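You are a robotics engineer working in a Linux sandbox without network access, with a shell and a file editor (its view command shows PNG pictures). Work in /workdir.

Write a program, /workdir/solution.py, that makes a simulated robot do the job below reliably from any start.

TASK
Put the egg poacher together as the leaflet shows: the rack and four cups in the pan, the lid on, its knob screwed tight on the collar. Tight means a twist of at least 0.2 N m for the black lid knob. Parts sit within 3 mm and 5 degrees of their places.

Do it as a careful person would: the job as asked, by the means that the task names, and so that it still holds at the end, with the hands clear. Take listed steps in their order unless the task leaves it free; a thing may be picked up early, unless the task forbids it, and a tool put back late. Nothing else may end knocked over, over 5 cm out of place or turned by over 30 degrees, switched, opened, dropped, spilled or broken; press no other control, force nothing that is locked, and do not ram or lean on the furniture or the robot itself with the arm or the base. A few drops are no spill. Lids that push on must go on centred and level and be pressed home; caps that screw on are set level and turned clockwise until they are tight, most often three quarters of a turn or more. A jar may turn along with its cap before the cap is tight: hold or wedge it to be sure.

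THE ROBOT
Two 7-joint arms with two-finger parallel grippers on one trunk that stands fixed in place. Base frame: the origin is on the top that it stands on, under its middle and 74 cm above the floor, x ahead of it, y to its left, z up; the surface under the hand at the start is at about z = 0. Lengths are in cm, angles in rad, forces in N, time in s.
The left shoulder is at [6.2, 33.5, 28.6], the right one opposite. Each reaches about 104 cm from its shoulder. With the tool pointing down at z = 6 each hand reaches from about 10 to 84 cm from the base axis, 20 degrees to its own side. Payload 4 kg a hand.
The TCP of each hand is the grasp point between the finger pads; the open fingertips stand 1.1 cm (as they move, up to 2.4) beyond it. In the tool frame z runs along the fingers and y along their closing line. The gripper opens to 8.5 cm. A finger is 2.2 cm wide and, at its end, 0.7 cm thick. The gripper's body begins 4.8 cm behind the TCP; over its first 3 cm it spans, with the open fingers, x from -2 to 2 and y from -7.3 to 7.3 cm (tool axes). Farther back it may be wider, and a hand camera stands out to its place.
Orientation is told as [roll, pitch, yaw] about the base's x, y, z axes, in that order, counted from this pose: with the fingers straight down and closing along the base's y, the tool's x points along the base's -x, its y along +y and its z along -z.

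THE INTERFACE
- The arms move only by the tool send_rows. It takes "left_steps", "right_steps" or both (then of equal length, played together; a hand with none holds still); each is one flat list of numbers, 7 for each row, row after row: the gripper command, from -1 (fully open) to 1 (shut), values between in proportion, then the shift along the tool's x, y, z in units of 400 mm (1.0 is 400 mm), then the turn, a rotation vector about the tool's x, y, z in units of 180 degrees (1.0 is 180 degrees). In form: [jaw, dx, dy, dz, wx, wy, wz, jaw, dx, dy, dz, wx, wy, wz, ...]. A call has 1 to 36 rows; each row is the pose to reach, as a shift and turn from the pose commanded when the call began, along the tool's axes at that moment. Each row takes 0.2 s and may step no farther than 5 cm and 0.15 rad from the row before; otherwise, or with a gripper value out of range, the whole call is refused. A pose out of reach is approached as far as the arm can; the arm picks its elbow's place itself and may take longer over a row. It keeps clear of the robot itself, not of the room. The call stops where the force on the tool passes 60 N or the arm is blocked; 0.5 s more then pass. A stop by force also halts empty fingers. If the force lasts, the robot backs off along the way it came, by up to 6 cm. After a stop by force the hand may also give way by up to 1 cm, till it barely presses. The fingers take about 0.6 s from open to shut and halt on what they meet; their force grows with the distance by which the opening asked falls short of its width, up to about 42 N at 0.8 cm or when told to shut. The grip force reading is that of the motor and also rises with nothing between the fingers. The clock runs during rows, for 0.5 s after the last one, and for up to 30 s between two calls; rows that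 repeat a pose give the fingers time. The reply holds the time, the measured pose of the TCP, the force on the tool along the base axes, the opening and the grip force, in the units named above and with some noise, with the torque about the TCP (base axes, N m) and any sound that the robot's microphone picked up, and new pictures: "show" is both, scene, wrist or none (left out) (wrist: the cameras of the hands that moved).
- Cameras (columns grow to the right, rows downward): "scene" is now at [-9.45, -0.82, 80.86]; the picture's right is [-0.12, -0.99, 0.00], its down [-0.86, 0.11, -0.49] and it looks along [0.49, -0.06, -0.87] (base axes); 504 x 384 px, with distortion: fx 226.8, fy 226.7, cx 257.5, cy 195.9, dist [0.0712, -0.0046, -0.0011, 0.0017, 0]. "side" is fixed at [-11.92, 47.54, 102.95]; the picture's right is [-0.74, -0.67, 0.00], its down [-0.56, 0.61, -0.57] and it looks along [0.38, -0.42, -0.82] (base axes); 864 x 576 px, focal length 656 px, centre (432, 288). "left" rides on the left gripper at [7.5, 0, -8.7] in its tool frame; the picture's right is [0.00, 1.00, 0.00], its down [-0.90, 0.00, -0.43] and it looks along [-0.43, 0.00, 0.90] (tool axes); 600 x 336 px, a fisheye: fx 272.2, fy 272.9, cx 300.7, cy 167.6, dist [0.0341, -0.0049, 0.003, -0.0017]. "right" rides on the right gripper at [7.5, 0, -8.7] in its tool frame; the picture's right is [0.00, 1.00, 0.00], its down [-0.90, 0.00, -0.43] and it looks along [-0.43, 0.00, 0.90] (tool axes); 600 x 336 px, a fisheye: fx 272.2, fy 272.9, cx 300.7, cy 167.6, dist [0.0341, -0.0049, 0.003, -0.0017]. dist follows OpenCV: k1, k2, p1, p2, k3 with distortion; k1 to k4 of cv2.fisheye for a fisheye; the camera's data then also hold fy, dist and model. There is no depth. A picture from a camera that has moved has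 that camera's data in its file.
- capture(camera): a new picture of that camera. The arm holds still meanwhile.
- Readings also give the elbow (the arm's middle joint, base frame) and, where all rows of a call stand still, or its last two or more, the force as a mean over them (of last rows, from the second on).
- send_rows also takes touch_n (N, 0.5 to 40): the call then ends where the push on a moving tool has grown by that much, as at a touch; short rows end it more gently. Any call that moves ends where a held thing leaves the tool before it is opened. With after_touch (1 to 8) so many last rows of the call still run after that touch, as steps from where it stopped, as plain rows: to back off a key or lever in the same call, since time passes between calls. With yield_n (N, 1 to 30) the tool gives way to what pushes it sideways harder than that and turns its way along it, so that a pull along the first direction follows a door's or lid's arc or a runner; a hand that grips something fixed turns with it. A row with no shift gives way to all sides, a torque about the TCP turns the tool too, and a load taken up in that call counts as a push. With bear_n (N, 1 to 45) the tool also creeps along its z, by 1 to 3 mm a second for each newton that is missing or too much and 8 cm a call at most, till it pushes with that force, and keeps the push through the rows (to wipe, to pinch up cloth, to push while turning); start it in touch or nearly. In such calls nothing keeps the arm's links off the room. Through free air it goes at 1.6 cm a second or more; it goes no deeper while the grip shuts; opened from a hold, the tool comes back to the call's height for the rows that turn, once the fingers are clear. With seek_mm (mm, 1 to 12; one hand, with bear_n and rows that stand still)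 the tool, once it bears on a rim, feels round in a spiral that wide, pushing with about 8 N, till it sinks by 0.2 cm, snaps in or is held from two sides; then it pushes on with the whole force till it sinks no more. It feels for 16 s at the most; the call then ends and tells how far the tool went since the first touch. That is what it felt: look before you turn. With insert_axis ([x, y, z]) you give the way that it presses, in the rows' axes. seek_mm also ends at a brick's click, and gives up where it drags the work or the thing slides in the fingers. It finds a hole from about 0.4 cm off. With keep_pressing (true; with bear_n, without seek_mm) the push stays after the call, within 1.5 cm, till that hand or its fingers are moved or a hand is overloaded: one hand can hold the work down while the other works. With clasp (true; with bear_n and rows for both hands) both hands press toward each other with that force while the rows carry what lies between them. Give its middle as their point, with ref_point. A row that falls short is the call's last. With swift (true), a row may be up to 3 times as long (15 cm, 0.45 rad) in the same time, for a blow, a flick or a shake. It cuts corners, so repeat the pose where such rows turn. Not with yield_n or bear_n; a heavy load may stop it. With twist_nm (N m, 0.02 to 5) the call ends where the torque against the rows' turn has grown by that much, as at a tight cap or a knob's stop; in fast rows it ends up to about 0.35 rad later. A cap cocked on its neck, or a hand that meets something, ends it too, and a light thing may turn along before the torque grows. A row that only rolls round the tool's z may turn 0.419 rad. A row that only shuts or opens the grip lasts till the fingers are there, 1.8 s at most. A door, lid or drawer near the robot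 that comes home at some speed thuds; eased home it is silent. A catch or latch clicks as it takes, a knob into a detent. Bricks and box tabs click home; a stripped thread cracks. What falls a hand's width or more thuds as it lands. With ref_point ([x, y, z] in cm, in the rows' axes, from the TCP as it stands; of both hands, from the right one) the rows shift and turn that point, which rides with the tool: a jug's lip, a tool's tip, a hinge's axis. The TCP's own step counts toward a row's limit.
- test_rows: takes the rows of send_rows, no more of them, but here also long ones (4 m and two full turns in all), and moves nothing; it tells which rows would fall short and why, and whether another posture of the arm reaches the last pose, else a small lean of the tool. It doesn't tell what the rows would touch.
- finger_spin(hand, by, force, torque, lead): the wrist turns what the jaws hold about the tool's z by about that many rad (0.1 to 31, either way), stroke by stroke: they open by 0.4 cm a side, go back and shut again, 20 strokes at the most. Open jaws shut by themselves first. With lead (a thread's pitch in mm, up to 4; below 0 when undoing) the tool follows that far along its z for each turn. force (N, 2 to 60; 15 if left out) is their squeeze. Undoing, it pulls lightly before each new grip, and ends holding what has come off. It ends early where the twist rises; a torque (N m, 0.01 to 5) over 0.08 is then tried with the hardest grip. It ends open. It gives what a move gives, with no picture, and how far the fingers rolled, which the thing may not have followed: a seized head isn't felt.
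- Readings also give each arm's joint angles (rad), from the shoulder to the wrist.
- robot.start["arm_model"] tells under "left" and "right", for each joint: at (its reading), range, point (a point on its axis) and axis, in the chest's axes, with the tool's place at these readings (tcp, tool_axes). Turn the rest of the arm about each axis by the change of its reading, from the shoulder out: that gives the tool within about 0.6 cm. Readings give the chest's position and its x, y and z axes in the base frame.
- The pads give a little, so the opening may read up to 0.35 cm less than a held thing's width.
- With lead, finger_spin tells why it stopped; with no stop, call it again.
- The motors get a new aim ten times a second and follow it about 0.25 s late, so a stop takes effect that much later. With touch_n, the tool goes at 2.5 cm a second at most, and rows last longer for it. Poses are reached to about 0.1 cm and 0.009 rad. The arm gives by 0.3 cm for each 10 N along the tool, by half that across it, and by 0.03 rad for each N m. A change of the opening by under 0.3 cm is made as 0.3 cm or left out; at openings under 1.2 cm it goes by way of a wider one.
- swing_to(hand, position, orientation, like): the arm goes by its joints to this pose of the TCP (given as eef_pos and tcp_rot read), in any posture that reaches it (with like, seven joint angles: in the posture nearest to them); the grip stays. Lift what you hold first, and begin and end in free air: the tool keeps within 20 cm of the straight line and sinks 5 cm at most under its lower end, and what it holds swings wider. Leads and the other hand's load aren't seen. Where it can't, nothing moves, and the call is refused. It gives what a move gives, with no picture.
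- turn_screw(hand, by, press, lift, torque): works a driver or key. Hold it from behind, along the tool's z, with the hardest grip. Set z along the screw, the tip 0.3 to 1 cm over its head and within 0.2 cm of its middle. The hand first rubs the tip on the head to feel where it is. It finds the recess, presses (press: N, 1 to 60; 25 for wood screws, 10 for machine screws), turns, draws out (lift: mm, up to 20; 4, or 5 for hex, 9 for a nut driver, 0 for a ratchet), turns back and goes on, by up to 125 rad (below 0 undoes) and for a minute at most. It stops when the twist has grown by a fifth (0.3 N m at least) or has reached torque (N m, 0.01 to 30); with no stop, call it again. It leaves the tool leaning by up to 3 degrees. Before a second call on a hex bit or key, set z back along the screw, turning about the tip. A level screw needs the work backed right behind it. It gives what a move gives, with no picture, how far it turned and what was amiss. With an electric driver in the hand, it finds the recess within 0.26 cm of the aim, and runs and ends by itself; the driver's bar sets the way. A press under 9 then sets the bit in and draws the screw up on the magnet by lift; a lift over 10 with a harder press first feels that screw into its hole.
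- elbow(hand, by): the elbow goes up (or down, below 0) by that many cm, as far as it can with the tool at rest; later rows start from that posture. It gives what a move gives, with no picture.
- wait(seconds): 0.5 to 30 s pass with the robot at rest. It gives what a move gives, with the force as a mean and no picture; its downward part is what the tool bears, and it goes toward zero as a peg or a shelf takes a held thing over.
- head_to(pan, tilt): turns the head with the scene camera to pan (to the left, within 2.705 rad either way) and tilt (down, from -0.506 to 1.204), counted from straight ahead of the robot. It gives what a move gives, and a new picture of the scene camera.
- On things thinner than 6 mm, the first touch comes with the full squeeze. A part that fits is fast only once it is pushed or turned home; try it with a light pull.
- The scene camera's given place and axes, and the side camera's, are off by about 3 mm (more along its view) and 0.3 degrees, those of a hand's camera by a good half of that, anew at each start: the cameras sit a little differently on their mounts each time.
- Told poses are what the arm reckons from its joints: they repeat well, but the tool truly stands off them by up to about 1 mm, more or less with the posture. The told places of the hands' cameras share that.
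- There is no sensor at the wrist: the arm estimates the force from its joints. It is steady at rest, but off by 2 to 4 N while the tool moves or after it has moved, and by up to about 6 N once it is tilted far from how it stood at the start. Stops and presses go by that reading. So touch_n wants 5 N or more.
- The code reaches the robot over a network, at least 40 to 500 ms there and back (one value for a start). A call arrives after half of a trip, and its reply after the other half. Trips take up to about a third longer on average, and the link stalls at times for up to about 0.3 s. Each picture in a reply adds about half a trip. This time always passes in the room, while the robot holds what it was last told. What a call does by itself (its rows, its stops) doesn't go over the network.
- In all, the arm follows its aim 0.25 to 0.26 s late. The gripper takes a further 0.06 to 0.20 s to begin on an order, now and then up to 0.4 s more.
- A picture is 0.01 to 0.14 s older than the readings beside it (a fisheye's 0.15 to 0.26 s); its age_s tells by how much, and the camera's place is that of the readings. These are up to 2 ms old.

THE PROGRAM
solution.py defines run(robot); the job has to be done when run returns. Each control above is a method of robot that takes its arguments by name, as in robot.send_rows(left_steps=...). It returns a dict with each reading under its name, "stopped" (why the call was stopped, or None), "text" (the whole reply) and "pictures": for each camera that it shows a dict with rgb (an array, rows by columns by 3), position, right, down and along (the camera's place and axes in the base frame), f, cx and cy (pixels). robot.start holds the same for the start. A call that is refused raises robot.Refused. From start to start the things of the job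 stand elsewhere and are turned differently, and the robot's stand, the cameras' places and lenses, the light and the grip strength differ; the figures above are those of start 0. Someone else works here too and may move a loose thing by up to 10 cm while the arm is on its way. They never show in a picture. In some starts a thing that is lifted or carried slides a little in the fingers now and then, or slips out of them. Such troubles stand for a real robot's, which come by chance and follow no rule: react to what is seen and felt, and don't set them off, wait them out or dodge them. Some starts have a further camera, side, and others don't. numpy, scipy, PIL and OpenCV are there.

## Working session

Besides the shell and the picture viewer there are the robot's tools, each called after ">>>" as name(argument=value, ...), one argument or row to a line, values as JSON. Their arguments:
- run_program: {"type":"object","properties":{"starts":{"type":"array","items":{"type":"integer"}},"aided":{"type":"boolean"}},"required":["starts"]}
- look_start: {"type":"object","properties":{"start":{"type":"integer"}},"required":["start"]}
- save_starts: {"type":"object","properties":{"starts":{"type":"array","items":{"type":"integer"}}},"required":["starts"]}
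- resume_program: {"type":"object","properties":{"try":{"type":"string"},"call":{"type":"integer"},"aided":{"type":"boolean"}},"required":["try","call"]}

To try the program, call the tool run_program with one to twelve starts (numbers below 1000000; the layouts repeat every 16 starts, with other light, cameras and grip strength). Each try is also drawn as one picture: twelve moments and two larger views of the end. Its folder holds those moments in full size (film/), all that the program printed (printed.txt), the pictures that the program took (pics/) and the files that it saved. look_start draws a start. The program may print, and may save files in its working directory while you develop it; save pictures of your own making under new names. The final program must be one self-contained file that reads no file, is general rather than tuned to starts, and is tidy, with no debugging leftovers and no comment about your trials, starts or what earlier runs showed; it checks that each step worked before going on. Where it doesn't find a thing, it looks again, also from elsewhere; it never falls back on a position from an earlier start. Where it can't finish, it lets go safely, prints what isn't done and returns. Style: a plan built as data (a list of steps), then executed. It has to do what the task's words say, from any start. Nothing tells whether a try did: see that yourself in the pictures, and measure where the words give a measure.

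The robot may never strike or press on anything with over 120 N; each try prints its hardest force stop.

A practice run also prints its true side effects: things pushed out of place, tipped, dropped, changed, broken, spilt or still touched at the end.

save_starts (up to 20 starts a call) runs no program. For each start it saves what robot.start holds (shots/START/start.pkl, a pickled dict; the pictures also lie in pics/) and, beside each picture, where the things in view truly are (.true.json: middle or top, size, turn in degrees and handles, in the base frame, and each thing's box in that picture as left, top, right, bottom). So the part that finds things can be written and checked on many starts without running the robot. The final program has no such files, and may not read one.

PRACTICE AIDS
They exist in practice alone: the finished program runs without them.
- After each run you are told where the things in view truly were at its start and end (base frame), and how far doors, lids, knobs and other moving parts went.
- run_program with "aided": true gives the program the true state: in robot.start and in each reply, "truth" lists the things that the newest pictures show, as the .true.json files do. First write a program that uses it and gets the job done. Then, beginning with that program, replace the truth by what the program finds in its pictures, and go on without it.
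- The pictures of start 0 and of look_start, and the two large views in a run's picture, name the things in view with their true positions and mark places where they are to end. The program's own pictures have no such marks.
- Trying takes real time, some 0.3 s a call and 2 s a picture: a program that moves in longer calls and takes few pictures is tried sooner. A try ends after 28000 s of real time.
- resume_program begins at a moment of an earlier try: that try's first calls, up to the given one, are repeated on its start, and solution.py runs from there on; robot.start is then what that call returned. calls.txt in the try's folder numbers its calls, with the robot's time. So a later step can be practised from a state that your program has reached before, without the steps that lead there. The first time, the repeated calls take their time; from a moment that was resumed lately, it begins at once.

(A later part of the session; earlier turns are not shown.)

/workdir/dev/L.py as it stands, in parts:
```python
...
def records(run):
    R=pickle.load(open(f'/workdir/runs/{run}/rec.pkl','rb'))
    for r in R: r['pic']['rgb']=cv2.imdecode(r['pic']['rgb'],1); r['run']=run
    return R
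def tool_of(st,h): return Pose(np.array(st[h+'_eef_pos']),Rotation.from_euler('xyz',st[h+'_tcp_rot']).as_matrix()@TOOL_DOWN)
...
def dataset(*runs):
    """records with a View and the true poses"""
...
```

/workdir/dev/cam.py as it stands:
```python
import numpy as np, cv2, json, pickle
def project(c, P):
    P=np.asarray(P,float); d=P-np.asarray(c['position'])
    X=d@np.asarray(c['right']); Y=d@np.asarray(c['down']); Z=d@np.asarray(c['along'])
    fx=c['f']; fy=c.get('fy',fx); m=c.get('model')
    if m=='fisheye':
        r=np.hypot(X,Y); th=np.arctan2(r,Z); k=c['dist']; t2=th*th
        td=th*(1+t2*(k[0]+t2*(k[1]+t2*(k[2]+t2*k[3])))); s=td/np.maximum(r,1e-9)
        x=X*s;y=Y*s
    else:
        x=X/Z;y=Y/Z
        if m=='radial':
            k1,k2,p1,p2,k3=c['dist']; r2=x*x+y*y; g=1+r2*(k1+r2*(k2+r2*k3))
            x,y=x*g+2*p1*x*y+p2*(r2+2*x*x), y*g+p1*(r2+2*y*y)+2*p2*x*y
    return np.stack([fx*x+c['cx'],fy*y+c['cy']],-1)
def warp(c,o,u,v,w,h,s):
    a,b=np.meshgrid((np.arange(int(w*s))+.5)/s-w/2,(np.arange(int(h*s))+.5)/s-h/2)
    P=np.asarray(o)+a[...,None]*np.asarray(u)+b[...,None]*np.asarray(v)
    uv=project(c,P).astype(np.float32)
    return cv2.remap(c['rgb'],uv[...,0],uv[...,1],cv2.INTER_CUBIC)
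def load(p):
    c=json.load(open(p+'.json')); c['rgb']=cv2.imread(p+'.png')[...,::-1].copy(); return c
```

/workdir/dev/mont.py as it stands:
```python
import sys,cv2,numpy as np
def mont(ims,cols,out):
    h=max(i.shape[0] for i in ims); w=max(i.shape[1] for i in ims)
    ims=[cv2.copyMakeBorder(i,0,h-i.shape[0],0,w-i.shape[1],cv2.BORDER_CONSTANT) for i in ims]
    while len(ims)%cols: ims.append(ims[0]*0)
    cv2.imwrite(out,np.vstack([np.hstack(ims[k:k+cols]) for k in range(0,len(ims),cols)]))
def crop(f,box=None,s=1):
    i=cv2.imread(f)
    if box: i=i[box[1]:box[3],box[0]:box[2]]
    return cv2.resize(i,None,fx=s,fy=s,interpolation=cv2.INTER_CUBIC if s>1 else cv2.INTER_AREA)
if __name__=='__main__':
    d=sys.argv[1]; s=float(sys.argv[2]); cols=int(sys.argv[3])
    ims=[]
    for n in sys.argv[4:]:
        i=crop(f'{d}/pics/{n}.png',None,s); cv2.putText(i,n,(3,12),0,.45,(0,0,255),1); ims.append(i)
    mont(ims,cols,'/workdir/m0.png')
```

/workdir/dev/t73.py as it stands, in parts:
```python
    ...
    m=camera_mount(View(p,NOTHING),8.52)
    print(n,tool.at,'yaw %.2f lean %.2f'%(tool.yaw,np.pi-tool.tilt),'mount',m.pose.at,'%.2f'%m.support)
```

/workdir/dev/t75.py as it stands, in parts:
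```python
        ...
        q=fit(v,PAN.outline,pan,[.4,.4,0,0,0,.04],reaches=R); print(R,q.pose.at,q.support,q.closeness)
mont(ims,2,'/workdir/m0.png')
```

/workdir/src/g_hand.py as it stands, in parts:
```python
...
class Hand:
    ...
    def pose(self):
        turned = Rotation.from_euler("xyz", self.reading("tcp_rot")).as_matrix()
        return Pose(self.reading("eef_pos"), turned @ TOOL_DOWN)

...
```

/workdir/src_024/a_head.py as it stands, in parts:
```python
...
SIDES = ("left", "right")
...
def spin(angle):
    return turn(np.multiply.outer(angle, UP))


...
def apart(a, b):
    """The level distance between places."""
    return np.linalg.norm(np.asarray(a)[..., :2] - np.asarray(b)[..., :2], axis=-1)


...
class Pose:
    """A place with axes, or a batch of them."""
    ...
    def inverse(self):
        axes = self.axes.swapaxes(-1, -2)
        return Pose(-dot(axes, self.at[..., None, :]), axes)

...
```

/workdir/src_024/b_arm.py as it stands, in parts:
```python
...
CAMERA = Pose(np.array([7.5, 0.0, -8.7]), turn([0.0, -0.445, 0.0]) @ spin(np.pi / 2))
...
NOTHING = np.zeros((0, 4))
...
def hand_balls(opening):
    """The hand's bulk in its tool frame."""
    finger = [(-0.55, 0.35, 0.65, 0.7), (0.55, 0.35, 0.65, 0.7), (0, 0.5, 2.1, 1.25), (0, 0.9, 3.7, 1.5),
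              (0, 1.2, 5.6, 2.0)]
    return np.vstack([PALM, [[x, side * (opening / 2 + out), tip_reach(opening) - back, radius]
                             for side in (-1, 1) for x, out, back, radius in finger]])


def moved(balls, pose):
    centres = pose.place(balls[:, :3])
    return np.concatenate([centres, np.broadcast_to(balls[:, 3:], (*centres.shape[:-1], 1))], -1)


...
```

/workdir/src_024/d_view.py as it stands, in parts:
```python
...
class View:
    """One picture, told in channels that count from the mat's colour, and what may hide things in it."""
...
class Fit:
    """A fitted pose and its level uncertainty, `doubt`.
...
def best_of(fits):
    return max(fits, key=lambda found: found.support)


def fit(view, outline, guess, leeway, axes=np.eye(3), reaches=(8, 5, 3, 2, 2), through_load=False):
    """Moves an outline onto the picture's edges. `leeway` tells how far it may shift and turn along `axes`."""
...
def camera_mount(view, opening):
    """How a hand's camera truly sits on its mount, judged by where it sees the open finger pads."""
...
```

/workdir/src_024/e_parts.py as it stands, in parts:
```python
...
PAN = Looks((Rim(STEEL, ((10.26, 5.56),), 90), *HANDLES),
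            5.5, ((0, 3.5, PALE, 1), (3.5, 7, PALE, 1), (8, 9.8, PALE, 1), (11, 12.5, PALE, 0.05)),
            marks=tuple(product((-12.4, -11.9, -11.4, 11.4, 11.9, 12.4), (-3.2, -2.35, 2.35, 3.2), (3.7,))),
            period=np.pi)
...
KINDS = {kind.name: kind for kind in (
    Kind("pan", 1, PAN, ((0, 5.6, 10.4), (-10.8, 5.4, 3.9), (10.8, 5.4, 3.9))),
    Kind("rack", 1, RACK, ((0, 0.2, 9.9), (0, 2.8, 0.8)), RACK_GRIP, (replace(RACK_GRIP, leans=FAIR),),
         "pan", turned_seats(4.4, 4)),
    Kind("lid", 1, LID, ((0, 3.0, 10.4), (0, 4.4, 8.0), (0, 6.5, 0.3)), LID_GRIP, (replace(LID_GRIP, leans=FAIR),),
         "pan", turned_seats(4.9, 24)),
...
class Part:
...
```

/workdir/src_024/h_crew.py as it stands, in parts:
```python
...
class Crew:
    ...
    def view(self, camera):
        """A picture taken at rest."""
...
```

```bash
cd /workdir/dev; export OMP_NUM_THREADS=1 OPENBLAS_NUM_THREADS=1; cat > t77.py <<'EOF'
# collect all hover views (a load is held above the pan) that have the truth
from L import *
from multiprocessing import Pool
def one(run):
    try: R=records(run)
    except Exception as e: return []
    out=[]; mount={}
    for h in SIDES:
        m=Fit(Pose(np.zeros(3)),support=.65); allm=[]
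        for r in R[4:]:
            if r['cam']==h and r['state'][h+'_gripper_width']>8.3:
                c=camera_mount(View(r['pic'],NOTHING),r['state'][h+'_gripper_width']); allm.append((r['n'],c.pose.at,c.support,c.closeness))
                if m.support<.97: m=best_of([m,c])
                if len(allm)>=10: break
        mount[h]=(m.pose.at,allm)
    for r in R[4:]:
        h=r['cam']
        if h not in SIDES or not r['truth']: continue
        T={t['name'].split()[-1]:t for t in r['truth'] if 'poach' in t['name']}
        if 'pan' not in T: continue
        tool=tool_of(r['state'],h)
        if apart(tool.at,T['pan']['centre'])>9 or h not in r['loads']: continue
        k,at,ax=r['loads'][h]
        if k not in ('lid','rack'): continue
        out.append(dict(run=run,n=r['n'],h=h,name=k,pic={**r['pic'],'rgb':cv2.imencode('.png',r['pic']['rgb'])[1]},tool=(tool.at,tool.axes),grasp=(at,ax),w=r['state'][h+'_gripper_width'],mount=mount[h],T=T))
    return out
runs=sorted(f.split('/')[-2] for f in glob.glob('/workdir/runs/*/rec.pkl') if f.split('/')[-2]>'015')
H=sum(Pool(4).map(one,runs),[]); pickle.dump(H,open('hover.pkl','wb')); print(len(H),sum(c['name']=='lid' for c in H))
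EOF
time python3 t77.py
```

```text
172 81
real	1m18.191s
user	2m22.366s
sys	0m6.957s
```

```bash
cd /workdir/dev; export OMP_NUM_THREADS=1 OPENBLAS_NUM_THREADS=1; cat > t78.py <<'EOF'
from L import *
H=pickle.load(open('hover.pkl','rb'))
def mk(c,mount=None):
    tool=Pose(*c['tool']); v=View(dict(c['pic'],rgb=cv2.imdecode(c['pic']['rgb'],1)),moved(hand_balls(c['w']),tool),Pose(c['mount'][0] if mount is None else mount))
    v.held=Part(KINDS[c['name']],tool@Pose(*c['grasp']).inverse()); return v,tool
def tpan(c):
    t=c['T']['pan']; return Pose(np.array([*t['centre'][:2],0.]),spin(np.radians(t['yaw'])))
if __name__=='__main__':
  for c in H:
    if c['name']!='lid': continue
    v,tool=mk(c); pan=tpan(c); s=f"{c['run']} {c['h'][0]} mount {c['mount'][0]} zs {np.array([m[1][2] for m in c['mount'][1] if m[2]>.9])}"
    for z in (0,.15):
        q=fit(v,PAN.outline,pan,[.4,.4,z,0,0,.04],reaches=(8,4,3,2,2)); s+=f' | {q.pose.at-pan.at} {q.support:.2f} {q.closeness:.2f}'
    print(s)
EOF
python3 t78.py
```

```text
015_start56 r mount [ 0.02  0.08 -0.14] zs [-0.13 -0.14 -0.12 -0.13 -0.11 -0.14 -0.14 -0.11 -0.13] | [0.04 0.14 0.  ] 0.98 0.86 | [0.06 0.14 0.02] 0.98 0.87
015_start58 r mount [ 0.14 -0.2   0.01] zs [0.01 0.01 0.02] | [-0.01  0.14  0.  ] 0.98 0.85 | [0.01 0.13 0.03] 0.98 0.87
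015_start59 r mount [-0.09 -0.25  0.01] zs [-0.03  0.01 -0.02] | [-0.09 -0.22  0.  ] 0.96 0.86 | [-0.09 -0.22  0.01] 0.96 0.86
015_start61 r mount [-0.03 -0.02 -0.1 ] zs [-0.11 -0.1  -0.11] | [-0.08  0.08  0.  ] 0.96 0.84 | [-0.08  0.1   0.03] 0.98 0.88
015_start62 r mount [-0.08  0.19 -0.44] zs [-0.44 -0.45 -0.44 -0.39] | [0.01 0.15 0.  ] 0.98 0.82 | [ 0.    0.14 -0.01] 0.98 0.82
015_start64 r mount [ 0.02 -0.2  -0.17] zs [-0.17] | [ 0.01 -0.05  0.  ] 0.98 0.81 | [-0.01 -0.06  0.02] 0.98 0.83
015_start66 r mount [-0.03 -0.08 -0.02] zs [-0.01 -0.02] | [-0.03 -0.06  0.  ] 0.96 0.77 | [-0.02 -0.07  0.02] 0.94 0.76
015_start69 r mount [ 0.1  -0.15 -0.06] zs [-0.05 -0.06 -0.06 -0.01] | [-0.13  0.14  0.  ] 0.90 0.64 | [-0.05  0.1   0.11] 0.94 0.84
015_start70 r mount [-0.07  0.01 -0.15] zs [-0.15 -0.15 -0.12] | [-0.01  0.05  0.  ] 0.96 0.83 | [0.01 0.05 0.03] 0.96 0.85
015_start71 r mount [0.05 0.08 0.06] zs [ 0.06 -0.04] | [0.03 0.02 0.  ] 0.96 0.77 | [ 0.05 -0.01  0.05] 0.96 0.79
016_start17 r mount [0.21 0.07 0.16] zs [0.16 0.16 0.16 0.2  0.2  0.09] | [-0.11  0.04  0.  ] 0.94 0.73 | [-0.05  0.03  0.07] 0.96 0.86
016_start20 r mount [-0.03 -0.15  0.26] zs [0.26 0.26 0.25 0.28] | [-0.11  0.04  0.  ] 0.96 0.74 | [-0.06  0.01  0.07] 0.96 0.80
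016_start21 l mount [ 0.12 -0.06  0.21] zs [0.21 0.2  0.21 0.2  0.21 0.16 0.21] | [0.11 0.04 0.  ] 0.92 0.64 | [0.05 0.   0.11] 0.88 0.82
016_start22 r mount [-0.05 -0.11  0.15] zs [0.15 0.16 0.17 0.16 0.15 0.15 0.15] | [0.05 0.04 0.  ] 0.96 0.76 | [0.1  0.02 0.06] 1.00 0.85
016_start25 r mount [ 0.06  0.16 -0.01] zs [-0.01 -0.    0.01  0.01] | [-0.08  0.12  0.  ] 0.96 0.85 | [-0.06  0.12  0.03] 0.96 0.89
016_start26 r mount [ 0.17 -0.06  0.22] zs [0.27 0.22 0.27] | [-0.07  0.03  0.  ] 0.89 0.65 | [ 0.   -0.02  0.1 ] 0.96 0.82
016_start28 r mount [-0.07 -0.21  0.02] zs [0.02 0.05] | [-0.11 -0.11  0.  ] 0.96 0.81 | [-0.14 -0.11  0.03] 0.96 0.83
017_start72 r mount [-0.09 -0.03  0.05] zs [ 0.05  0.06  0.08 -0.01] | [0.08 0.06 0.  ] 0.96 0.79 | [0.11 0.04 0.05] 0.98 0.85
017_start73 r mount [ 0.08 -0.05 -0.14] zs [-0.15 -0.14 -0.12 -0.15 -0.15 -0.14 -0.15 -0.14] | [0.03 0.02 0.  ] 0.96 0.84 | [0.06 0.02 0.03] 0.98 0.88
017_start74 r mount [-0.23  0.03  0.23] zs [0.24 0.23 0.22 0.25 0.22 0.2 ] | [-0.04 -0.08  0.  ] 0.96 0.83 | [-0.03 -0.08  0.02] 0.98 0.84
017_start75 r mount [0.09 0.16 0.3 ] zs [0.3  0.3  0.29 0.31 0.24 0.25 0.25] | [-0.06  0.06  0.  ] 0.94 0.87 | [-0.05  0.06  0.  ] 0.94 0.87
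017_start76 r mount [ 0.12 -0.02  0.05] zs [0.05 0.05 0.08 0.06 0.07 0.03 0.  ] | [ 0.   -0.02  0.  ] 0.96 0.84 | [-0.01 -0.02  0.01] 0.96 0.85
017_start77 r mount [-0.02  0.08  0.21] zs [0.21 0.22 0.21 0.03 0.22] | [-0.12  0.07  0.  ] 0.98 0.85 | [-0.12  0.07 -0.  ] 0.98 0.84
017_start78 r mount [-0.21  0.01 -0.21] zs [-0.21 -0.2  -0.19 -0.19 -0.2  -0.17 -0.22 -0.13] | [-0.02  0.08  0.  ] 0.98 0.86 | [-0.02  0.07 -0.02] 0.98 0.86
017_start79 r mount [0.12 0.08 0.23] zs [0.23 0.16 0.18 0.28 0.26 0.14] | [0.13 0.   0.  ] 0.94 0.81 | [ 0.13  0.03 -0.03] 0.92 0.81
017_start80 r mount [-0.01  0.06  0.2 ] zs [0.2  0.2  0.18 0.2 ] | [0.07 0.01 0.  ] 0.94 0.81 | [0.06 0.   0.02] 0.94 0.82
017_start81 r mount [ 0.09 -0.04  0.24] zs [0.24 0.27 0.28 0.27 0.28 0.3  0.27] | [0.02 0.02 0.  ] 0.96 0.71 | [-0.04  0.03  0.08] 0.96 0.85
017_start82 r mount [-0.31 -0.11 -0.02] zs [-0.02 -0.02 -0.    0.01 -0.01 -0.04] | [ 0.01 -0.06  0.  ] 0.98 0.87 | [ 0.01 -0.06 -0.01] 0.98 0.88
017_start83 r mount [ 0.04 -0.01  0.18] zs [0.18 0.17 0.17 0.16 0.16 0.15 0.13 0.19] | [-0.02  0.05  0.  ] 0.98 0.84 | [-0.01  0.02  0.03] 1.00 0.86
018_start84 l mount [ 0.07  0.02 -0.08] zs [-0.08 -0.09 -0.08 -0.08 -0.08 -0.09 -0.08] | [-0.03 -0.05  0.  ] 0.94 0.75 | [ 0.03 -0.05  0.07] 0.96 0.86
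018_start85 r mount [-0.19  0.19  0.06] zs [0.06 0.09 0.07 0.07 0.13 0.05 0.07] | [0.02 0.02 0.  ] 0.96 0.75 | [-0.03  0.    0.07] 0.98 0.88
018_start86 r mount [-0.29 -0.08  0.1 ] zs [0.1  0.1  0.13 0.12 0.11 0.05] | [0.06 0.05 0.  ] 0.98 0.80 | [0.08 0.04 0.03] 0.98 0.82
018_start87 l mount [0.08 0.04 0.08] zs [0.09 0.08 0.08 0.05 0.04 0.04 0.01 0.04] | [-0.06  0.1   0.  ] 0.92 0.63 | [0.03 0.07 0.11] 0.96 0.82
018_start88 l mount [ 0.06 -0.07  0.02] zs [0.02 0.03 0.02 0.02 0.02 0.03 0.01] | [-0.04  0.16  0.  ] 0.94 0.81 | [-0.01  0.16  0.04] 0.98 0.86
018_start89 r mount [-0.1  -0.05 -0.1 ] zs [-0.1  -0.05 -0.12 -0.08 -0.08 -0.03] | [-0.09  0.1   0.  ] 0.96 0.76 | [-0.04  0.1   0.06] 0.98 0.89
018_start90 r mount [ 0.02  0.03 -0.34] zs [-0.5  -0.34 -0.5  -0.49 -0.53 -0.52 -0.45] | [0.01 0.13 0.  ] 0.98 0.64 | [-0.09  0.08 -0.12] 0.96 0.88
018_start91 r mount [-0.07 -0.08  0.37] zs [0.37 0.37 0.4  0.38 0.4 ] | [0.01 0.02 0.  ] 0.92 0.70 | [ 0.08 -0.02  0.09] 0.96 0.84
018_start92 l mount [0.01 0.12 0.27] zs [0.27 0.26 0.25 0.27 0.27 0.24 0.23 0.25] | [0.03 0.03 0.  ] 0.98 0.82 | [0.   0.03 0.04] 0.98 0.85
018_start93 l mount [-0.18  0.03  0.41] zs [0.41 0.41 0.41 0.41 0.3  0.35 0.42 0.37 0.42] | [-0.01 -0.03  0.  ] 0.96 0.72 | [-0.01  0.03  0.07] 0.96 0.83
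018_start94 r mount [-0.21  0.12  0.4 ] zs [0.4  0.37 0.38 0.41 0.39 0.43 0.37 0.43 0.37] | [ 0.1  -0.23  0.  ] 0.94 0.72 | [ 0.1  -0.18  0.07] 0.96 0.86
018_start95 r mount [-0.08  0.19  0.2 ] zs [0.2  0.2  0.2  0.12 0.23 0.21 0.23 0.18] | [0.03 0.07 0.  ] 0.96 0.86 | [0.03 0.07 0.  ] 0.96 0.86
020_start112 r mount [ 0.13  0.11 -0.21] zs [-0.21 -0.22 -0.2  -0.2  -0.21 -0.23 -0.18 -0.23 -0.2 ] | [0.07 0.04 0.  ] 0.96 0.71 | [0.02 0.   0.08] 0.98 0.81
020_start113 r mount [ 0.05 -0.01 -0.18] zs [-0.18 -0.17 -0.18 -0.17 -0.15 -0.14 -0.09 -0.17 -0.16] | [-0.08 -0.13  0.  ] 0.98 0.85 | [-0.1  -0.13  0.02] 0.98 0.87
020_start114 r mount [ 0.15 -0.    0.28] zs [0.28 0.28 0.22 0.24 0.29 0.29 0.29 0.3 ] | [0.04 0.07 0.  ] 1.00 0.85 | [ 0.04  0.04 -0.03] 0.98 0.86
020_start115 l mount [ 0.02 -0.08  0.02] zs [0.02 0.02 0.03 0.02 0.02 0.04 0.02] | [0.14 0.02 0.  ] 0.92 0.73 | [ 0.13 -0.06  0.07] 0.96 0.81
020_start116 r mount [ 0.08 -0.09 -0.08] zs [-0.08 -0.08 -0.05 -0.05 -0.09 -0.09 -0.04 -0.05 -0.05] | [-0.    0.01  0.  ] 0.98 0.84 | [ 0.01  0.02 -0.02] 0.98 0.85
020_start117 l mount [-0.05  0.   -0.06] zs [-0.06 -0.06 -0.06 -0.07 -0.07 -0.06] | [0.01 0.1  0.  ] 0.96 0.88 | [-0.    0.1  -0.01] 0.96 0.89
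020_start118 r mount [-0.13  0.11  0.27] zs [0.27 0.26 0.27 0.24 0.27 0.26 0.24 0.24 0.29] | [0.01 0.03 0.  ] 0.94 0.79 | [0.05 0.03 0.05] 0.96 0.86
020_start119 r mount [0.1  0.1  0.15] zs [0.15 0.14 0.14 0.14 0.16 0.15 0.11 0.13] | [ 0.05 -0.08  0.  ] 0.96 0.78 | [ 0.09 -0.1   0.05] 0.96 0.87
020_start123 l mount [-0.12  0.   -0.13] zs [-0.13 -0.12 -0.14 -0.12 -0.14 -0.15 -0.15] | [-0.19 -0.06  0.  ] 0.92 0.71 | [-0.13 -0.06  0.06] 0.94 0.83
020_start125 l mount [0.17 0.19 0.16] zs [0.17 0.16 0.17 0.17 0.15 0.15 0.08 0.09 0.11] | [0.05 0.18 0.  ] 0.98 0.84 | [0.05 0.2  0.02] 0.98 0.84
020_start126 r mount [-0.18 -0.06 -0.02] zs [-0.02 -0.01 -0.01 -0.01 -0.   -0.04 -0.04 -0.03] | [ 0.01 -0.01  0.  ] 0.98 0.83 | [ 0.01 -0.02 -0.01] 0.98 0.83
020_start127 r mount [ 0.06  0.19 -0.17] zs [-0.17 -0.2  -0.19 -0.12 -0.14 -0.06 -0.13] | [ 0.22 -0.1   0.  ] 0.96 0.80 | [ 0.22 -0.08  0.03] 0.98 0.83
021_start128 r mount [0.21 0.08 0.08] zs [0.06 0.08 0.08 0.08 0.08 0.06] | [0.12 0.17 0.  ] 0.96 0.81 | [0.14 0.17 0.03] 0.96 0.86
021_start129 r mount [-0.03  0.04  0.42] zs [0.4  0.42 0.41 0.37 0.41 0.41 0.27 0.42 0.43] | [-0.16 -0.05  0.  ] 0.94 0.74 | [-0.11 -0.07  0.07] 0.94 0.85
021_start130 r mount [-0.04  0.03 -0.22] zs [-0.22 -0.22 -0.22 -0.24  0.   -0.27 -0.26 -0.2 ] | [0.18 0.35 0.  ] 0.79 0.59 | [0.18 0.14 0.14] 0.92 0.81
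021_start131 r mount [-0.03 -0.23 -0.14] zs [-0.14 -0.09 -0.14 -0.18 -0.11 -0.09 -0.14 -0.14 -0.12] | [ 0.08 -0.01  0.  ] 0.98 0.86 | [ 0.08 -0.01  0.01] 0.98 0.86
021_start132 r mount [ 0.29  0.04 -0.12] zs [-0.12 -0.21 -0.19 -0.21 -0.2  -0.22 -0.23] | [ 0.03 -0.    0.  ] 0.98 0.79 | [-0.    0.   -0.05] 0.98 0.86
021_start133 l mount [-0.11  0.03  0.01] zs [ 0.01  0.01  0.01 -0.    0.01  0.01 -0.   -0.02 -0.04] | [ 0.02 -0.13  0.  ] 0.94 0.69 | [ 0.09 -0.15  0.09] 0.94 0.88
021_start134 r mount [ 0.19 -0.08  0.07] zs [0.07 0.07 0.09 0.06 0.07 0.08 0.1  0.1 ] | [ 0.03 -0.04  0.  ] 0.96 0.83 | [ 0.05 -0.05  0.04] 0.96 0.87
021_start135 r mount [-0.13  0.05 -0.11] zs [-0.11 -0.11 -0.11 -0.08 -0.1  -0.11 -0.06 -0.06 -0.06] | [-0.05  0.12  0.  ] 0.92 0.67 | [0.02 0.1  0.09] 0.96 0.85
021_start136 r mount [ 0.25 -0.07  0.02] zs [ 0.02  0.02 -0.01 -0.01  0.03  0.02  0.02  0.03] | [ 0.05 -0.02  0.  ] 0.98 0.84 | [ 0.04 -0.02  0.02] 0.98 0.85
021_start137 r mount [ 0.2  -0.02 -0.16] zs [-0.16 -0.17 -0.12 -0.13 -0.15 -0.12 -0.14 -0.14 -0.16] | [-0.19  0.09  0.  ] 0.96 0.71 | [-0.15  0.09  0.08] 0.98 0.86
021_start138 r mount [-0.08 -0.14  0.03] zs [0.03 0.03 0.04 0.02 0.02 0.03 0.02 0.06] | [-0.09  0.01  0.  ] 0.96 0.81 | [-0.05 -0.01  0.05] 0.98 0.86
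021_start139 r mount [-0.25  0.09 -0.12] zs [-0.12 -0.11 -0.12 -0.14 -0.07 -0.07 -0.09 -0.07] | [0.05 0.05 0.  ] 0.98 0.80 | [0.09 0.03 0.05] 0.98 0.84
022_start140 r mount [-0.21 -0.11  0.07] zs [0.07 0.07 0.05 0.1  0.11 0.05 0.07 0.09] | [-0.18  0.07  0.  ] 0.96 0.73 | [-0.13  0.04  0.07] 0.96 0.81
022_start141 r mount [0.17 0.02 0.02] zs [ 0.02  0.02  0.02  0.02 -0.    0.04  0.05] | [-0.12 -0.    0.  ] 0.96 0.81 | [-0.12  0.03  0.05] 0.96 0.88
022_start142 r mount [0.09 0.11 0.11] zs [0.11 0.1  0.12 0.11 0.12 0.12 0.16 0.14] | [-0.13  0.12  0.  ] 0.98 0.81 | [-0.13  0.15  0.03] 0.98 0.84
022_start143 r mount [ 0.06 -0.05 -0.1 ] zs [-0.11 -0.1  -0.06 -0.1  -0.08 -0.13 -0.13 -0.12 -0.13] | [-0.01  0.02  0.  ] 1.00 0.87 | [-0.01  0.01  0.02] 1.00 0.88
022_start144 r mount [ 0.06  0.19 -0.09] zs [-0.09 -0.04 -0.04 -0.07 -0.08 -0.07 -0.08] | [ 0.07 -0.03  0.  ] 0.98 0.78 | [ 0.11 -0.03  0.06] 0.98 0.88
022_start145 r mount [0.08 0.02 0.16] zs [0.16 0.2  0.22 0.18 0.21 0.2  0.25] | [-0.07 -0.02  0.  ] 0.90 0.70 | [-0.12 -0.01  0.06] 0.94 0.79
022_start146 r mount [-0.08 -0.07 -0.01] zs [-0.01 -0.01 -0.04  0.01 -0.04  0.01  0.06] | [0.12 0.25 0.  ] 0.92 0.69 | [0.15 0.14 0.09] 0.98 0.86
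022_start147 r mount [0.   0.22 0.25] zs [0.25 0.19 0.24 0.22 0.26 0.24 0.21 0.19] | [0.1  0.06 0.  ] 0.96 0.86 | [0.1  0.06 0.  ] 0.96 0.86
022_start148 r mount [ 0.06  0.05 -0.26] zs [-0.26 -0.27 -0.24 -0.27 -0.28 -0.25 -0.26 -0.2 ] | [-0.09  0.17  0.  ] 0.92 0.76 | [-0.08  0.16  0.03] 0.94 0.78
022_start149 l mount [-0.04 -0.06  0.04] zs [ 0.04  0.04  0.03 -0.03  0.01  0.01  0.04  0.02  0.03] | [ 0.13 -0.02  0.  ] 0.96 0.72 | [ 0.08 -0.03  0.07] 0.96 0.85
022_start150 r mount [-0.02  0.12  0.09] zs [0.09 0.08 0.08 0.09 0.11 0.09 0.11 0.11 0.1 ] | [-0.01  0.07  0.  ] 0.98 0.83 | [0.   0.07 0.02] 0.98 0.86
022_start151 r mount [ 0.12  0.02 -0.02] zs [-0.02 -0.02 -0.   -0.02 -0.03 -0.01  0.01  0.01  0.01] | [-0.11  0.09  0.  ] 0.98 0.74 | [-0.08  0.08  0.05] 0.96 0.77
025_start164 r mount [-0.04  0.12  0.13] zs [0.13 0.12 0.1  0.12 0.08] | [-0.11  0.14  0.  ] 0.98 0.80 | [-0.08  0.13  0.04] 0.98 0.83
025_start173 r mount [ 0.07 -0.17 -0.19] zs [-0.19 -0.19 -0.19 -0.18 -0.19] | [0.03 0.13 0.  ] 0.96 0.86 | [0.03 0.15 0.02] 0.96 0.85
026_start164 r mount [-0.04  0.12  0.13] zs [0.13 0.07 0.13 0.14 0.16] | [-0.14  0.12  0.  ] 0.98 0.80 | [-0.1   0.11  0.04] 0.96 0.82
026_start80 r mount [-0.01  0.06  0.2 ] zs [0.2  0.19 0.21 0.21 0.22 0.2 ] | [0.02 0.   0.  ] 0.98 0.84 | [0.01 0.   0.02] 0.98 0.86
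```

```bash
cd /workdir/dev; export OMP_NUM_THREADS=1 OPENBLAS_NUM_THREADS=1; cat w_cmp.py; cat > t79.py <<'EOF'
# track cases with truth: z leeway 0 against 0.15
from L import *
from multiprocessing import Pool
def fs(view,looks,guess,z):
    reach = np.clip(0.6 * view.camera["f"] / np.linalg.norm(guess.at - view.eye.at), 4, 10)
    return fit(view, looks.outline, guess, [0.4, 0.4, z, 0, 0, 0.04 * looks.turns], reaches=(round(reach), 4, 3, 2, 2))
def one(run):
    out=[]; rng=np.random.default_rng(1)
    try: D=dataset(run)
    except Exception as e: return []
    for r in D:
        if r['cam'] not in SIDES: continue
        for t in r['tags']:
            if t[0]!='track': continue
            k=KINDS[t[1]]; est=np.array(t[2]); T=[x for n,x in r['true'] if n==t[1] and apart(x['centre'],est)<1 and x['tilt']<2]
            if not T: continue
            true=np.array([*T[0]['centre'][:2],est[2]]); g=Pose(true+[*rng.normal(0,.15,2),0],spin(t[3])); row=[]
            for z in (0,.06,.15):
                f=fs(r['view'],k.looks,g,z); row.append([*(f.pose.at-true),f.support,f.closeness,f.doubt])
            out.append((run,r['n'],r['cam'],t[1]+('/'+r['loads'][r['cam']][0] if r['cam'] in r['loads'] else ''),np.array(row)))
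    return out
if __name__=='__main__':
    runs=sorted(f.split('/')[-2] for f in glob.glob('/workdir/runs/*/rec.pkl') if f.split('/')[-2]>'017')
    O=sum(Pool(2).map(one,runs),[]); pickle.dump(O,open('t79.pkl','wb'))
    for name in sorted({o[3] for o in O}):
        R=np.array([o[4] for o in O if o[3]==name])
        for j in range(3):
            e=np.hypot(R[:,j,0],R[:,j,1]); ok=(R[:,j,3]>.52)&(R[:,j,5]<.1)
            print(name,len(R),j,'xy',np.percentile(e,[50,90,99,100]),'rms %.3f'%np.sqrt((e**2).mean()),'z',np.percentile(R[:,j,2],[1,50,99]),'sup',np.percentile(R[:,j,3],[1,10,50]),'doubt',np.percentile(R[:,j,5],[50,99,100]),'fail',(~ok).sum())
EOF
time python3 t79.py
```

```text
# ======== dev wrapper: beliefs against the truth (logging only)
JOB = []
_init2 = Job.__init__
def init2(self, robot):
    _init2(self, robot); JOB.append(self)
Job.__init__ = init2
def compare(what, part, extra=""):
    p = true_of(JOB[0].rig, part.kind, part.pose)
    if p is None:
        log("   ", what, part.kind.name, part.pose.at, "NOT IN TRUTH", extra); return
    REC[-1]["tags"].append((what, part.kind.name, p.at, p.yaw))
    log("   ", what, part.kind.name, "true", p.at, "belief-true", part.pose.at - p.at, "yaw", round(float(np.degrees(wrap(part.pose.yaw - p.yaw))), 1),
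        "tilt", round(float(np.degrees(part.pose.tilt)), 1), "/", p.t["tilt"], extra)
FITS = []
def logged(f):
    def g(*a, **k):
        r = f(*a, **k); FITS.append(f"({r.shown:.2f} {r.support:.2f} {r.doubt:.2f})"); return r
    return g
fit_standing, fit_free = logged(fit_standing), logged(fit_free)
def watch(cls, name, pick):
    f = getattr(cls, name)
    def g(self, *a, **k):
        FITS.clear(); part = pick(*a)
        before = part.pose.at
        try:
            return f(self, *a, **k)
        finally:
            compare(name, part, f"moved {part.pose.at - before} fits " + " ".join(FITS))
    setattr(cls, name, g)
watch(Layout, "track", lambda part, *a: part)
watch(Layout, "confirm", lambda part, *a: part)
watch(Job, "gauge", lambda hand: hand.load.part)
def watch_found(name):
    f = getattr(Layout, name)
    def g(self, *a):
        old = list(self.parts); f(self, *a)
        log("   ", name, [(p.kind.name, p.pose.at.round(1).tolist()) for p in self.parts if p not in old], "lacking", [k.name for k in self.lacking()])
    setattr(Layout, name, g)
watch_found("discover")
_locate = Quest.near
def locate(quest, place):
    self, part = quest.layout, quest.part
    f = _locate(quest, place); mid = f.pose.place([part.kind.top / 2 * UP])[0]
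    T = [t for r in REC[-3:] for t in r["truth"] or () if t["name"].split()[-1] == part.kind.name and ("poach" in t["name"] or " lid " in t["name"])]
    t = min(T, key=lambda t: np.linalg.norm(t["centre"] - mid)) if T else None
    REC[-1]["tags"].append(("locate", part.kind.name, place, [(p.kind.name, p.pose.at, p.pose.axes, p.state, p is part) for p in self.parts]))
    log("    locate", part.kind.name, "near", place, "support %.2f" % f.support, "mid", mid, "tilt/yaw", np.degrees([f.pose.tilt, f.pose.yaw]).round(), "true", t and (t["centre"], t["tilt"], t["yaw"]))
    return f
Quest.near = locate
_take = Job.take
def take(self, ways):
    h = _take(self, ways); log("    took", h.load.part.kind.name, "grip", h.load.grip.width, "reads", h.width, h.reading("grasp_force"), "lean %.2f" % (np.pi - h.pose.tilt), "tilt %.2f" % h.load.part.pose.tilt); return h
Job.take = take
_lower = Job.lower
def lower(self, hand, target):
    s = _lower(self, hand, target); log("    lowered", target.at, "tilt %.2f" % target.tilt, "short %.2f" % s); return s
Job.lower = lower
collar 186 0 xy [0.08 0.18 0.24 0.48] rms 0.114 z [0. 0. 0.] sup [0.98 1.   1.  ] doubt [0.02 0.02 0.04] fail 1
collar 186 1 xy [0.1  0.19 0.26 0.54] rms 0.128 z [0.   0.05 0.08] sup [1. 1. 1.] doubt [0.03 0.04 0.08] fail 1
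collar 186 2 xy [0.13 0.22 0.28 0.46] rms 0.153 z [0.01 0.13 0.23] sup [1. 1. 1.] doubt [0.03 0.07 0.1 ] fail 1
cup 649 0 xy [0.08 0.15 0.22 0.53] rms 0.103 z [0. 0. 0.] sup [0.82 0.93 0.97] doubt [0.02 0.03 0.27] fail 1
cup 649 1 xy [0.08 0.16 0.22 0.52] rms 0.103 z [-0.03  0.03  0.08] sup [0.85 0.93 0.98] doubt [0.02 0.06 0.26] fail 2
cup 649 2 xy [0.09 0.16 0.22 0.5 ] rms 0.105 z [-0.07  0.05  0.17] sup [0.84 0.93 0.98] doubt [0.03 0.08 0.18] fail 3
knob 130 0 xy [0.08 0.16 0.2  0.25] rms 0.101 z [0. 0. 0.] sup [0.74 0.81 0.98] doubt [0.02 0.04 0.04] fail 0
knob 130 1 xy [0.09 0.17 0.21 0.25] rms 0.106 z [-0.    0.02  0.06] sup [0.74 0.83 0.98] doubt [0.04 0.07 0.07] fail 0
knob 130 2 xy [0.11 0.21 0.27 0.3 ] rms 0.130 z [-0.01  0.1   0.19] sup [0.78 0.86 0.98] doubt [0.05 0.09 0.1 ] fail 1
lid 470 0 xy [0.11 0.19 0.28 0.52] rms 0.134 z [0. 0. 0.] sup [0.64 0.71 0.81] doubt [0.02 0.04 0.05] fail 0
lid 470 1 xy [0.11 0.19 0.28 0.48] rms 0.134 z [-0.11 -0.02  0.08] sup [0.66 0.73 0.82] doubt [0.02 0.05 0.06] fail 0
lid 470 2 xy [0.12 0.2  0.3  0.35] rms 0.137 z [-0.23 -0.05  0.11] sup [0.68 0.75 0.82] doubt [0.02 0.07 0.08] fail 0
lid/collar 55 0 xy [0.08 0.13 0.16 0.19] rms 0.090 z [0. 0. 0.] sup [0.75 0.79 0.85] doubt [0.02 0.03 0.03] fail 0
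lid/collar 55 1 xy [0.08 0.13 0.16 0.19] rms 0.091 z [-0.07  0.02  0.09] sup [0.76 0.78 0.85] doubt [0.02 0.03 0.03] fail 0
lid/collar 55 2 xy [0.08 0.13 0.16 0.19] rms 0.091 z [-0.09  0.03  0.11] sup [0.77 0.79 0.86] doubt [0.02 0.03 0.03] fail 0
lid/knob 41 0 xy [0.08 0.13 0.17 0.19] rms 0.088 z [0. 0. 0.] sup [0.75 0.79 0.86] doubt [0.02 0.02 0.03] fail 0
lid/knob 41 1 xy [0.07 0.14 0.17 0.19] rms 0.088 z [-0.05  0.01  0.1 ] sup [0.77 0.79 0.87] doubt [0.02 0.02 0.02] fail 0
lid/knob 41 2 xy [0.08 0.14 0.17 0.19] rms 0.088 z [-0.07  0.01  0.14] sup [0.75 0.8  0.87] doubt [0.02 0.02 0.02] fail 0
pan 244 0 xy [0.12 0.24 0.33 0.35] rms 0.153 z [0. 0. 0.] sup [0.76 0.88 0.99] doubt [0.02 0.04 0.04] fail 0
pan 244 1 xy [0.13 0.25 0.34 0.36] rms 0.159 z [-0.02  0.1   0.16] sup [0.78 0.89 0.99] doubt [0.02 0.06 0.06] fail 0
pan 244 2 xy [0.14 0.26 0.37 0.4 ] rms 0.170 z [-0.02  0.16  0.27] sup [0.79 0.89 0.99] doubt [0.02 0.06 0.08] fail 0
pan/cup 261 0 xy [0.1  0.19 0.32 0.45] rms 0.128 z [0. 0. 0.] sup [0.52 0.82 0.89] doubt [0.02 0.03 0.04] fail 4
pan/cup 261 1 xy [0.1  0.21 0.38 0.44] rms 0.135 z [-0.13  0.03  0.13] sup [0.5  0.83 0.89] doubt [0.02 0.04 0.05] fail 4
pan/cup 261 2 xy [0.1  0.22 0.41 0.47] rms 0.144 z [-0.32  0.04  0.16] sup [0.61 0.82 0.89] doubt [0.02 0.04 0.13] fail 2
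pan/lid 64 0 xy [0.1  0.2  0.32 0.39] rms 0.133 z [0. 0. 0.] sup [0.86 0.93 0.96] doubt [0.03 0.05 0.05] fail 0
pan/lid 64 1 xy [0.1  0.19 0.25 0.28] rms 0.121 z [-0.06  0.03  0.07] sup [0.91 0.94 0.96] doubt [0.04 0.05 0.06] fail 0
pan/lid 64 2 xy [0.1  0.19 0.23 0.23] rms 0.119 z [-0.08  0.04  0.12] sup [0.92 0.94 0.98] doubt [0.04 0.05 0.05] fail 0
pan/rack 66 0 xy [0.08 0.15 0.2  0.2 ] rms 0.098 z [0. 0. 0.] sup [0.61 0.94 1.  ] doubt [0.04 0.11 0.19] fail 1
pan/rack 66 1 xy [0.08 0.16 0.21 0.25] rms 0.100 z [-0.09  0.01  0.08] sup [0.81 0.96 1.  ] doubt [0.04 0.11 0.19] fail 1
pan/rack 66 2 xy [0.08 0.16 0.21 0.25] rms 0.100 z [-0.11  0.01  0.09] sup [0.83 0.96 1.  ] doubt [0.04 0.11 0.19] fail 1
rack 151 0 xy [0.08 0.16 0.23 0.27] rms 0.104 z [0. 0. 0.] sup [0.89 1.   1.  ] doubt [0.01 0.02 0.02] fail 0
rack 151 1 xy [0.08 0.16 0.23 0.27] rms 0.104 z [-0.13 -0.    0.09] sup [0.98 1.   1.  ] doubt [0.01 0.02 0.02] fail 0
rack 151 2 xy [0.08 0.16 0.23 0.27] rms 0.104 z [-0.19 -0.    0.12] sup [0.98 1.   1.  ] doubt [0.01 0.03 0.03] fail 0
real	4m6.498s
user	7m22.823s
sys	0m19.387s
```

```bash
cd /workdir/dev; export OMP_NUM_THREADS=1 OPENBLAS_NUM_THREADS=1; cat > t80.py <<'EOF'
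from L import *
O=pickle.load(open('t79.pkl','rb'))
for name in sorted({o[3] for o in O}):
    R=np.array([o[4] for o in O if o[3]==name]); s=name.ljust(11)
    for m in (9,.1,.05,.03):
        pick=R[:,2,3]>R[:,0,3]+m; Q=np.where(pick[:,None],R[:,2],R[:,0]); e=np.hypot(Q[:,0],Q[:,1]); ok=(Q[:,3]>.52)&(Q[:,5]<.1)
        s+=f' | {m} n{pick.sum():3d} rms {np.sqrt((e**2).mean()):.3f} max {np.sort(e)[-3:]} f{(~ok).sum()}'
    print(s)
EOF
python3 t80.py; for s in 176 177 180; do cat ../runs/027_start$s/printed.txt; ls ../runs/027_start$s/pics/*.png | xargs -n1 basename | tail -22 | tr '\n' ' '; echo; done
```

```text
collar      | 9 n  0 rms 0.114 max [0.23 0.25 0.48] f1 | 0.1 n  0 rms 0.114 max [0.23 0.25 0.48] f1 | 0.05 n  0 rms 0.114 max [0.23 0.25 0.48] f1 | 0.03 n  0 rms 0.114 max [0.23 0.25 0.48] f1
cup         | 9 n  0 rms 0.103 max [0.24 0.25 0.53] f1 | 0.1 n  1 rms 0.103 max [0.24 0.25 0.53] f1 | 0.05 n  3 rms 0.103 max [0.25 0.26 0.53] f1 | 0.03 n 26 rms 0.103 max [0.25 0.26 0.53] f1
knob        | 9 n  0 rms 0.101 max [0.18 0.21 0.25] f0 | 0.1 n  7 rms 0.105 max [0.21 0.23 0.25] f0 | 0.05 n 13 rms 0.104 max [0.21 0.23 0.25] f0 | 0.03 n 23 rms 0.105 max [0.21 0.23 0.25] f0
lid         | 9 n  0 rms 0.134 max [0.31 0.31 0.52] f0 | 0.1 n 15 rms 0.134 max [0.31 0.31 0.52] f0 | 0.05 n 50 rms 0.134 max [0.31 0.31 0.52] f0 | 0.03 n 80 rms 0.134 max [0.31 0.31 0.52] f0
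lid/collar  | 9 n  0 rms 0.090 max [0.13 0.14 0.19] f0 | 0.1 n  0 rms 0.090 max [0.13 0.14 0.19] f0 | 0.05 n  3 rms 0.090 max [0.13 0.14 0.19] f0 | 0.03 n  6 rms 0.091 max [0.14 0.14 0.19] f0
lid/knob    | 9 n  0 rms 0.088 max [0.14 0.15 0.19] f0 | 0.1 n  1 rms 0.087 max [0.14 0.15 0.19] f0 | 0.05 n  2 rms 0.087 max [0.14 0.15 0.19] f0 | 0.03 n  2 rms 0.087 max [0.14 0.15 0.19] f0
pan         | 9 n  0 rms 0.153 max [0.33 0.34 0.35] f0 | 0.1 n  1 rms 0.153 max [0.33 0.34 0.35] f0 | 0.05 n  9 rms 0.153 max [0.34 0.35 0.36] f0 | 0.03 n 17 rms 0.154 max [0.34 0.35 0.36] f0
pan/cup     | 9 n  0 rms 0.128 max [0.33 0.34 0.45] f4 | 0.1 n 10 rms 0.129 max [0.33 0.45 0.45] f2 | 0.05 n 28 rms 0.127 max [0.33 0.33 0.45] f1 | 0.03 n 36 rms 0.129 max [0.33 0.35 0.45] f1
pan/lid     | 9 n  0 rms 0.133 max [0.25 0.27 0.39] f0 | 0.1 n  1 rms 0.127 max [0.24 0.25 0.27] f0 | 0.05 n  2 rms 0.125 max [0.23 0.24 0.25] f0 | 0.03 n  5 rms 0.124 max [0.23 0.24 0.25] f0
pan/rack    | 9 n  0 rms 0.098 max [0.18 0.19 0.2 ] f1 | 0.1 n  2 rms 0.102 max [0.18 0.19 0.25] f1 | 0.05 n  3 rms 0.102 max [0.18 0.19 0.25] f1 | 0.03 n  4 rms 0.101 max [0.18 0.19 0.25] f1
rack        | 9 n  0 rms 0.104 max [0.22 0.24 0.27] f0 | 0.1 n  2 rms 0.105 max [0.22 0.24 0.27] f0 | 0.05 n  2 rms 0.105 max [0.22 0.24 0.27] f0 | 0.03 n  2 rms 0.105 max [0.22 0.24 0.27] f0
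put the collar on the lid's stud: the fingers did not close on the collar
The egg poacher is put together.
194_right.png 198_right.png 201_right.png 207_right.png 213_right.png 220_right.png 229_right.png 234_left.png 240_left.png 249_left.png 253_left.png 257_left.png 263_left.png 269_left.png 274_left.png 283_left.png 287_left.png 293_left.png 299_left.png 304_left.png 313_left.png 326_right.png 
put the collar on the lid's stud: the fingers did not close on the collar
The egg poacher is put together.
198_right.png 204_right.png 210_right.png 216_right.png 224_right.png 229_right.png 235_right.png 246_right.png 250_right.png 256_left.png 262_left.png 268_left.png 274_left.png 282_left.png 287_left.png 295_left.png 314_left.png 320_left.png 326_left.png 331_left.png 339_left.png 351_left.png 
put the lid on: the lid came to rest +0.6 cm off its seat's height
The egg poacher is put together.
193_right.png 200_right.png 205_right.png 214_right.png 219_right.png 222_right.png 227_right.png 234_right.png 239_right.png 247_right.png 255_right.png 261_left.png 265_left.png 271_left.png 277_left.png 285_left.png 290_left.png 294_left.png 300_left.png 306_left.png 314_left.png 326_right.png 
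```

```bash
cd /workdir/dev; export OMP_NUM_THREADS=1 OPENBLAS_NUM_THREADS=1; cat > t81.py <<'EOF'
from L import *
ims=[]
for s,names in ((176,('234_left','240_left','249_left','263_left','269_left','274_left')),(177,('250_right','256_left','262_left','268_left','274_left','282_left'))):
  d=f'/workdir/runs/027_start{s}/pics/'
  for n in names:
    im=cv2.imread(d+n+'.png'); p=json.load(open(d+n+'.json')); p['rgb']=im[...,::-1].copy(); tool=View(p,NOTHING).eye@CAMERA.inverse()
    print(s,n,tool.at,'yaw %.2f lean %.2f'%(tool.yaw,np.pi-tool.tilt))
    cv2.putText(im,f'{s} {n}',(5,20),0,.6,(0,255,255),2); ims.append(im)
mont(ims,3,'/workdir/m0.png')
EOF
python3 t81.py; sed -n 238,252p ../runs/027_start176/calls.txt | tr '\n' ';'; echo; sed -n 248,300p ../runs/027_start177/calls.txt | tr '\n' ';'
```

```text
176 234_left [ 19.66 -29.98  12.1 ] yaw -0.00 lean 0.30
176 240_left [ 17.52 -30.14   5.45] yaw -0.26 lean 0.30
176 249_left [ 18.54 -26.67  21.6 ] yaw -2.09 lean 0.29
176 263_left [ 14.57 -22.94   5.48] yaw 1.26 lean 0.15
176 269_left [ 14.63 -23.21   4.4 ] yaw 1.26 lean 0.15
176 274_left [ 38.59 -14.86  14.76] yaw 1.55 lean 0.15
177 250_right [ 35.26 -38.76  20.68] yaw 0.00 lean 0.30
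177 256_left [ 25.16 -33.01  20.71] yaw 2.10 lean 0.30
177 262_left [ 28.35 -38.34   5.52] yaw -1.68 lean 0.15
177 268_left [ 28.37 -38.77   4.45] yaw -1.68 lean 0.15
177 274_left [ 35.47 -20.13  14.76] yaw -1.83 lean 0.15
177 282_left [ 35.29 -20.38  17.56] yaw -1.84 lean 0.15
238 422.4 s wait;239 422.6 s capture;240 423.7 s send_rows;241 424.9 s wait;242 428.7 s send_rows;243 429.8 s send_rows;244 431.3 s send_rows;245 432.4 s send_rows;246 433.6 s wait;247 433.8 s capture;248 436.7 s swing_to;249 438.1 s send_rows;250 439.3 s wait;251 439.5 s capture;252 442.8 s swing_to;
248 453.3 s swing_to;249 455.0 s swing_to;250 456.3 s send_rows;251 457.5 s wait;252 457.6 s capture;253 459.7 s send_rows;254 463.3 s swing_to;255 465.1 s swing_to;256 466.4 s send_rows;257 470.1 s send_rows;258 471.3 s wait;259 471.5 s capture;260 472.6 s send_rows;261 474.9 s send_rows;262 476.6 s send_rows;263 478.0 s send_rows;264 479.3 s send_rows;265 483.1 s swing_to;266 484.3 s swing_to;267 488.4 s send_rows;268 489.3 s send_rows;269 490.5 s wait;270 493.9 s send_rows;271 495.4 s send_rows;272 496.9 s send_rows;273 498.2 s send_rows;274 500.8 s swing_to;275 502.1 s send_rows;276 503.3 s wait;277 503.5 s capture;278 506.9 s swing_to;279 508.2 s send_rows;280 511.3 s send_rows;281 512.5 s wait;282 512.7 s capture;283 513.7 s send_rows;284 516.0 s send_rows;285 517.8 s send_rows;286 519.1 s send_rows;287 520.2 s wait;288 520.4 s capture;289 521.9 s send_rows;290 525.1 s swing_to;291 526.2 s send_rows;292 527.4 s wait;293 527.6 s capture;294 528.8 s send_rows;295 530.0 s wait;296 532.8 s send_rows;297 534.0 s send_rows;298 535.4 s send_rows;299 536.5 s send_rows;300 537.8 s wait;
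```

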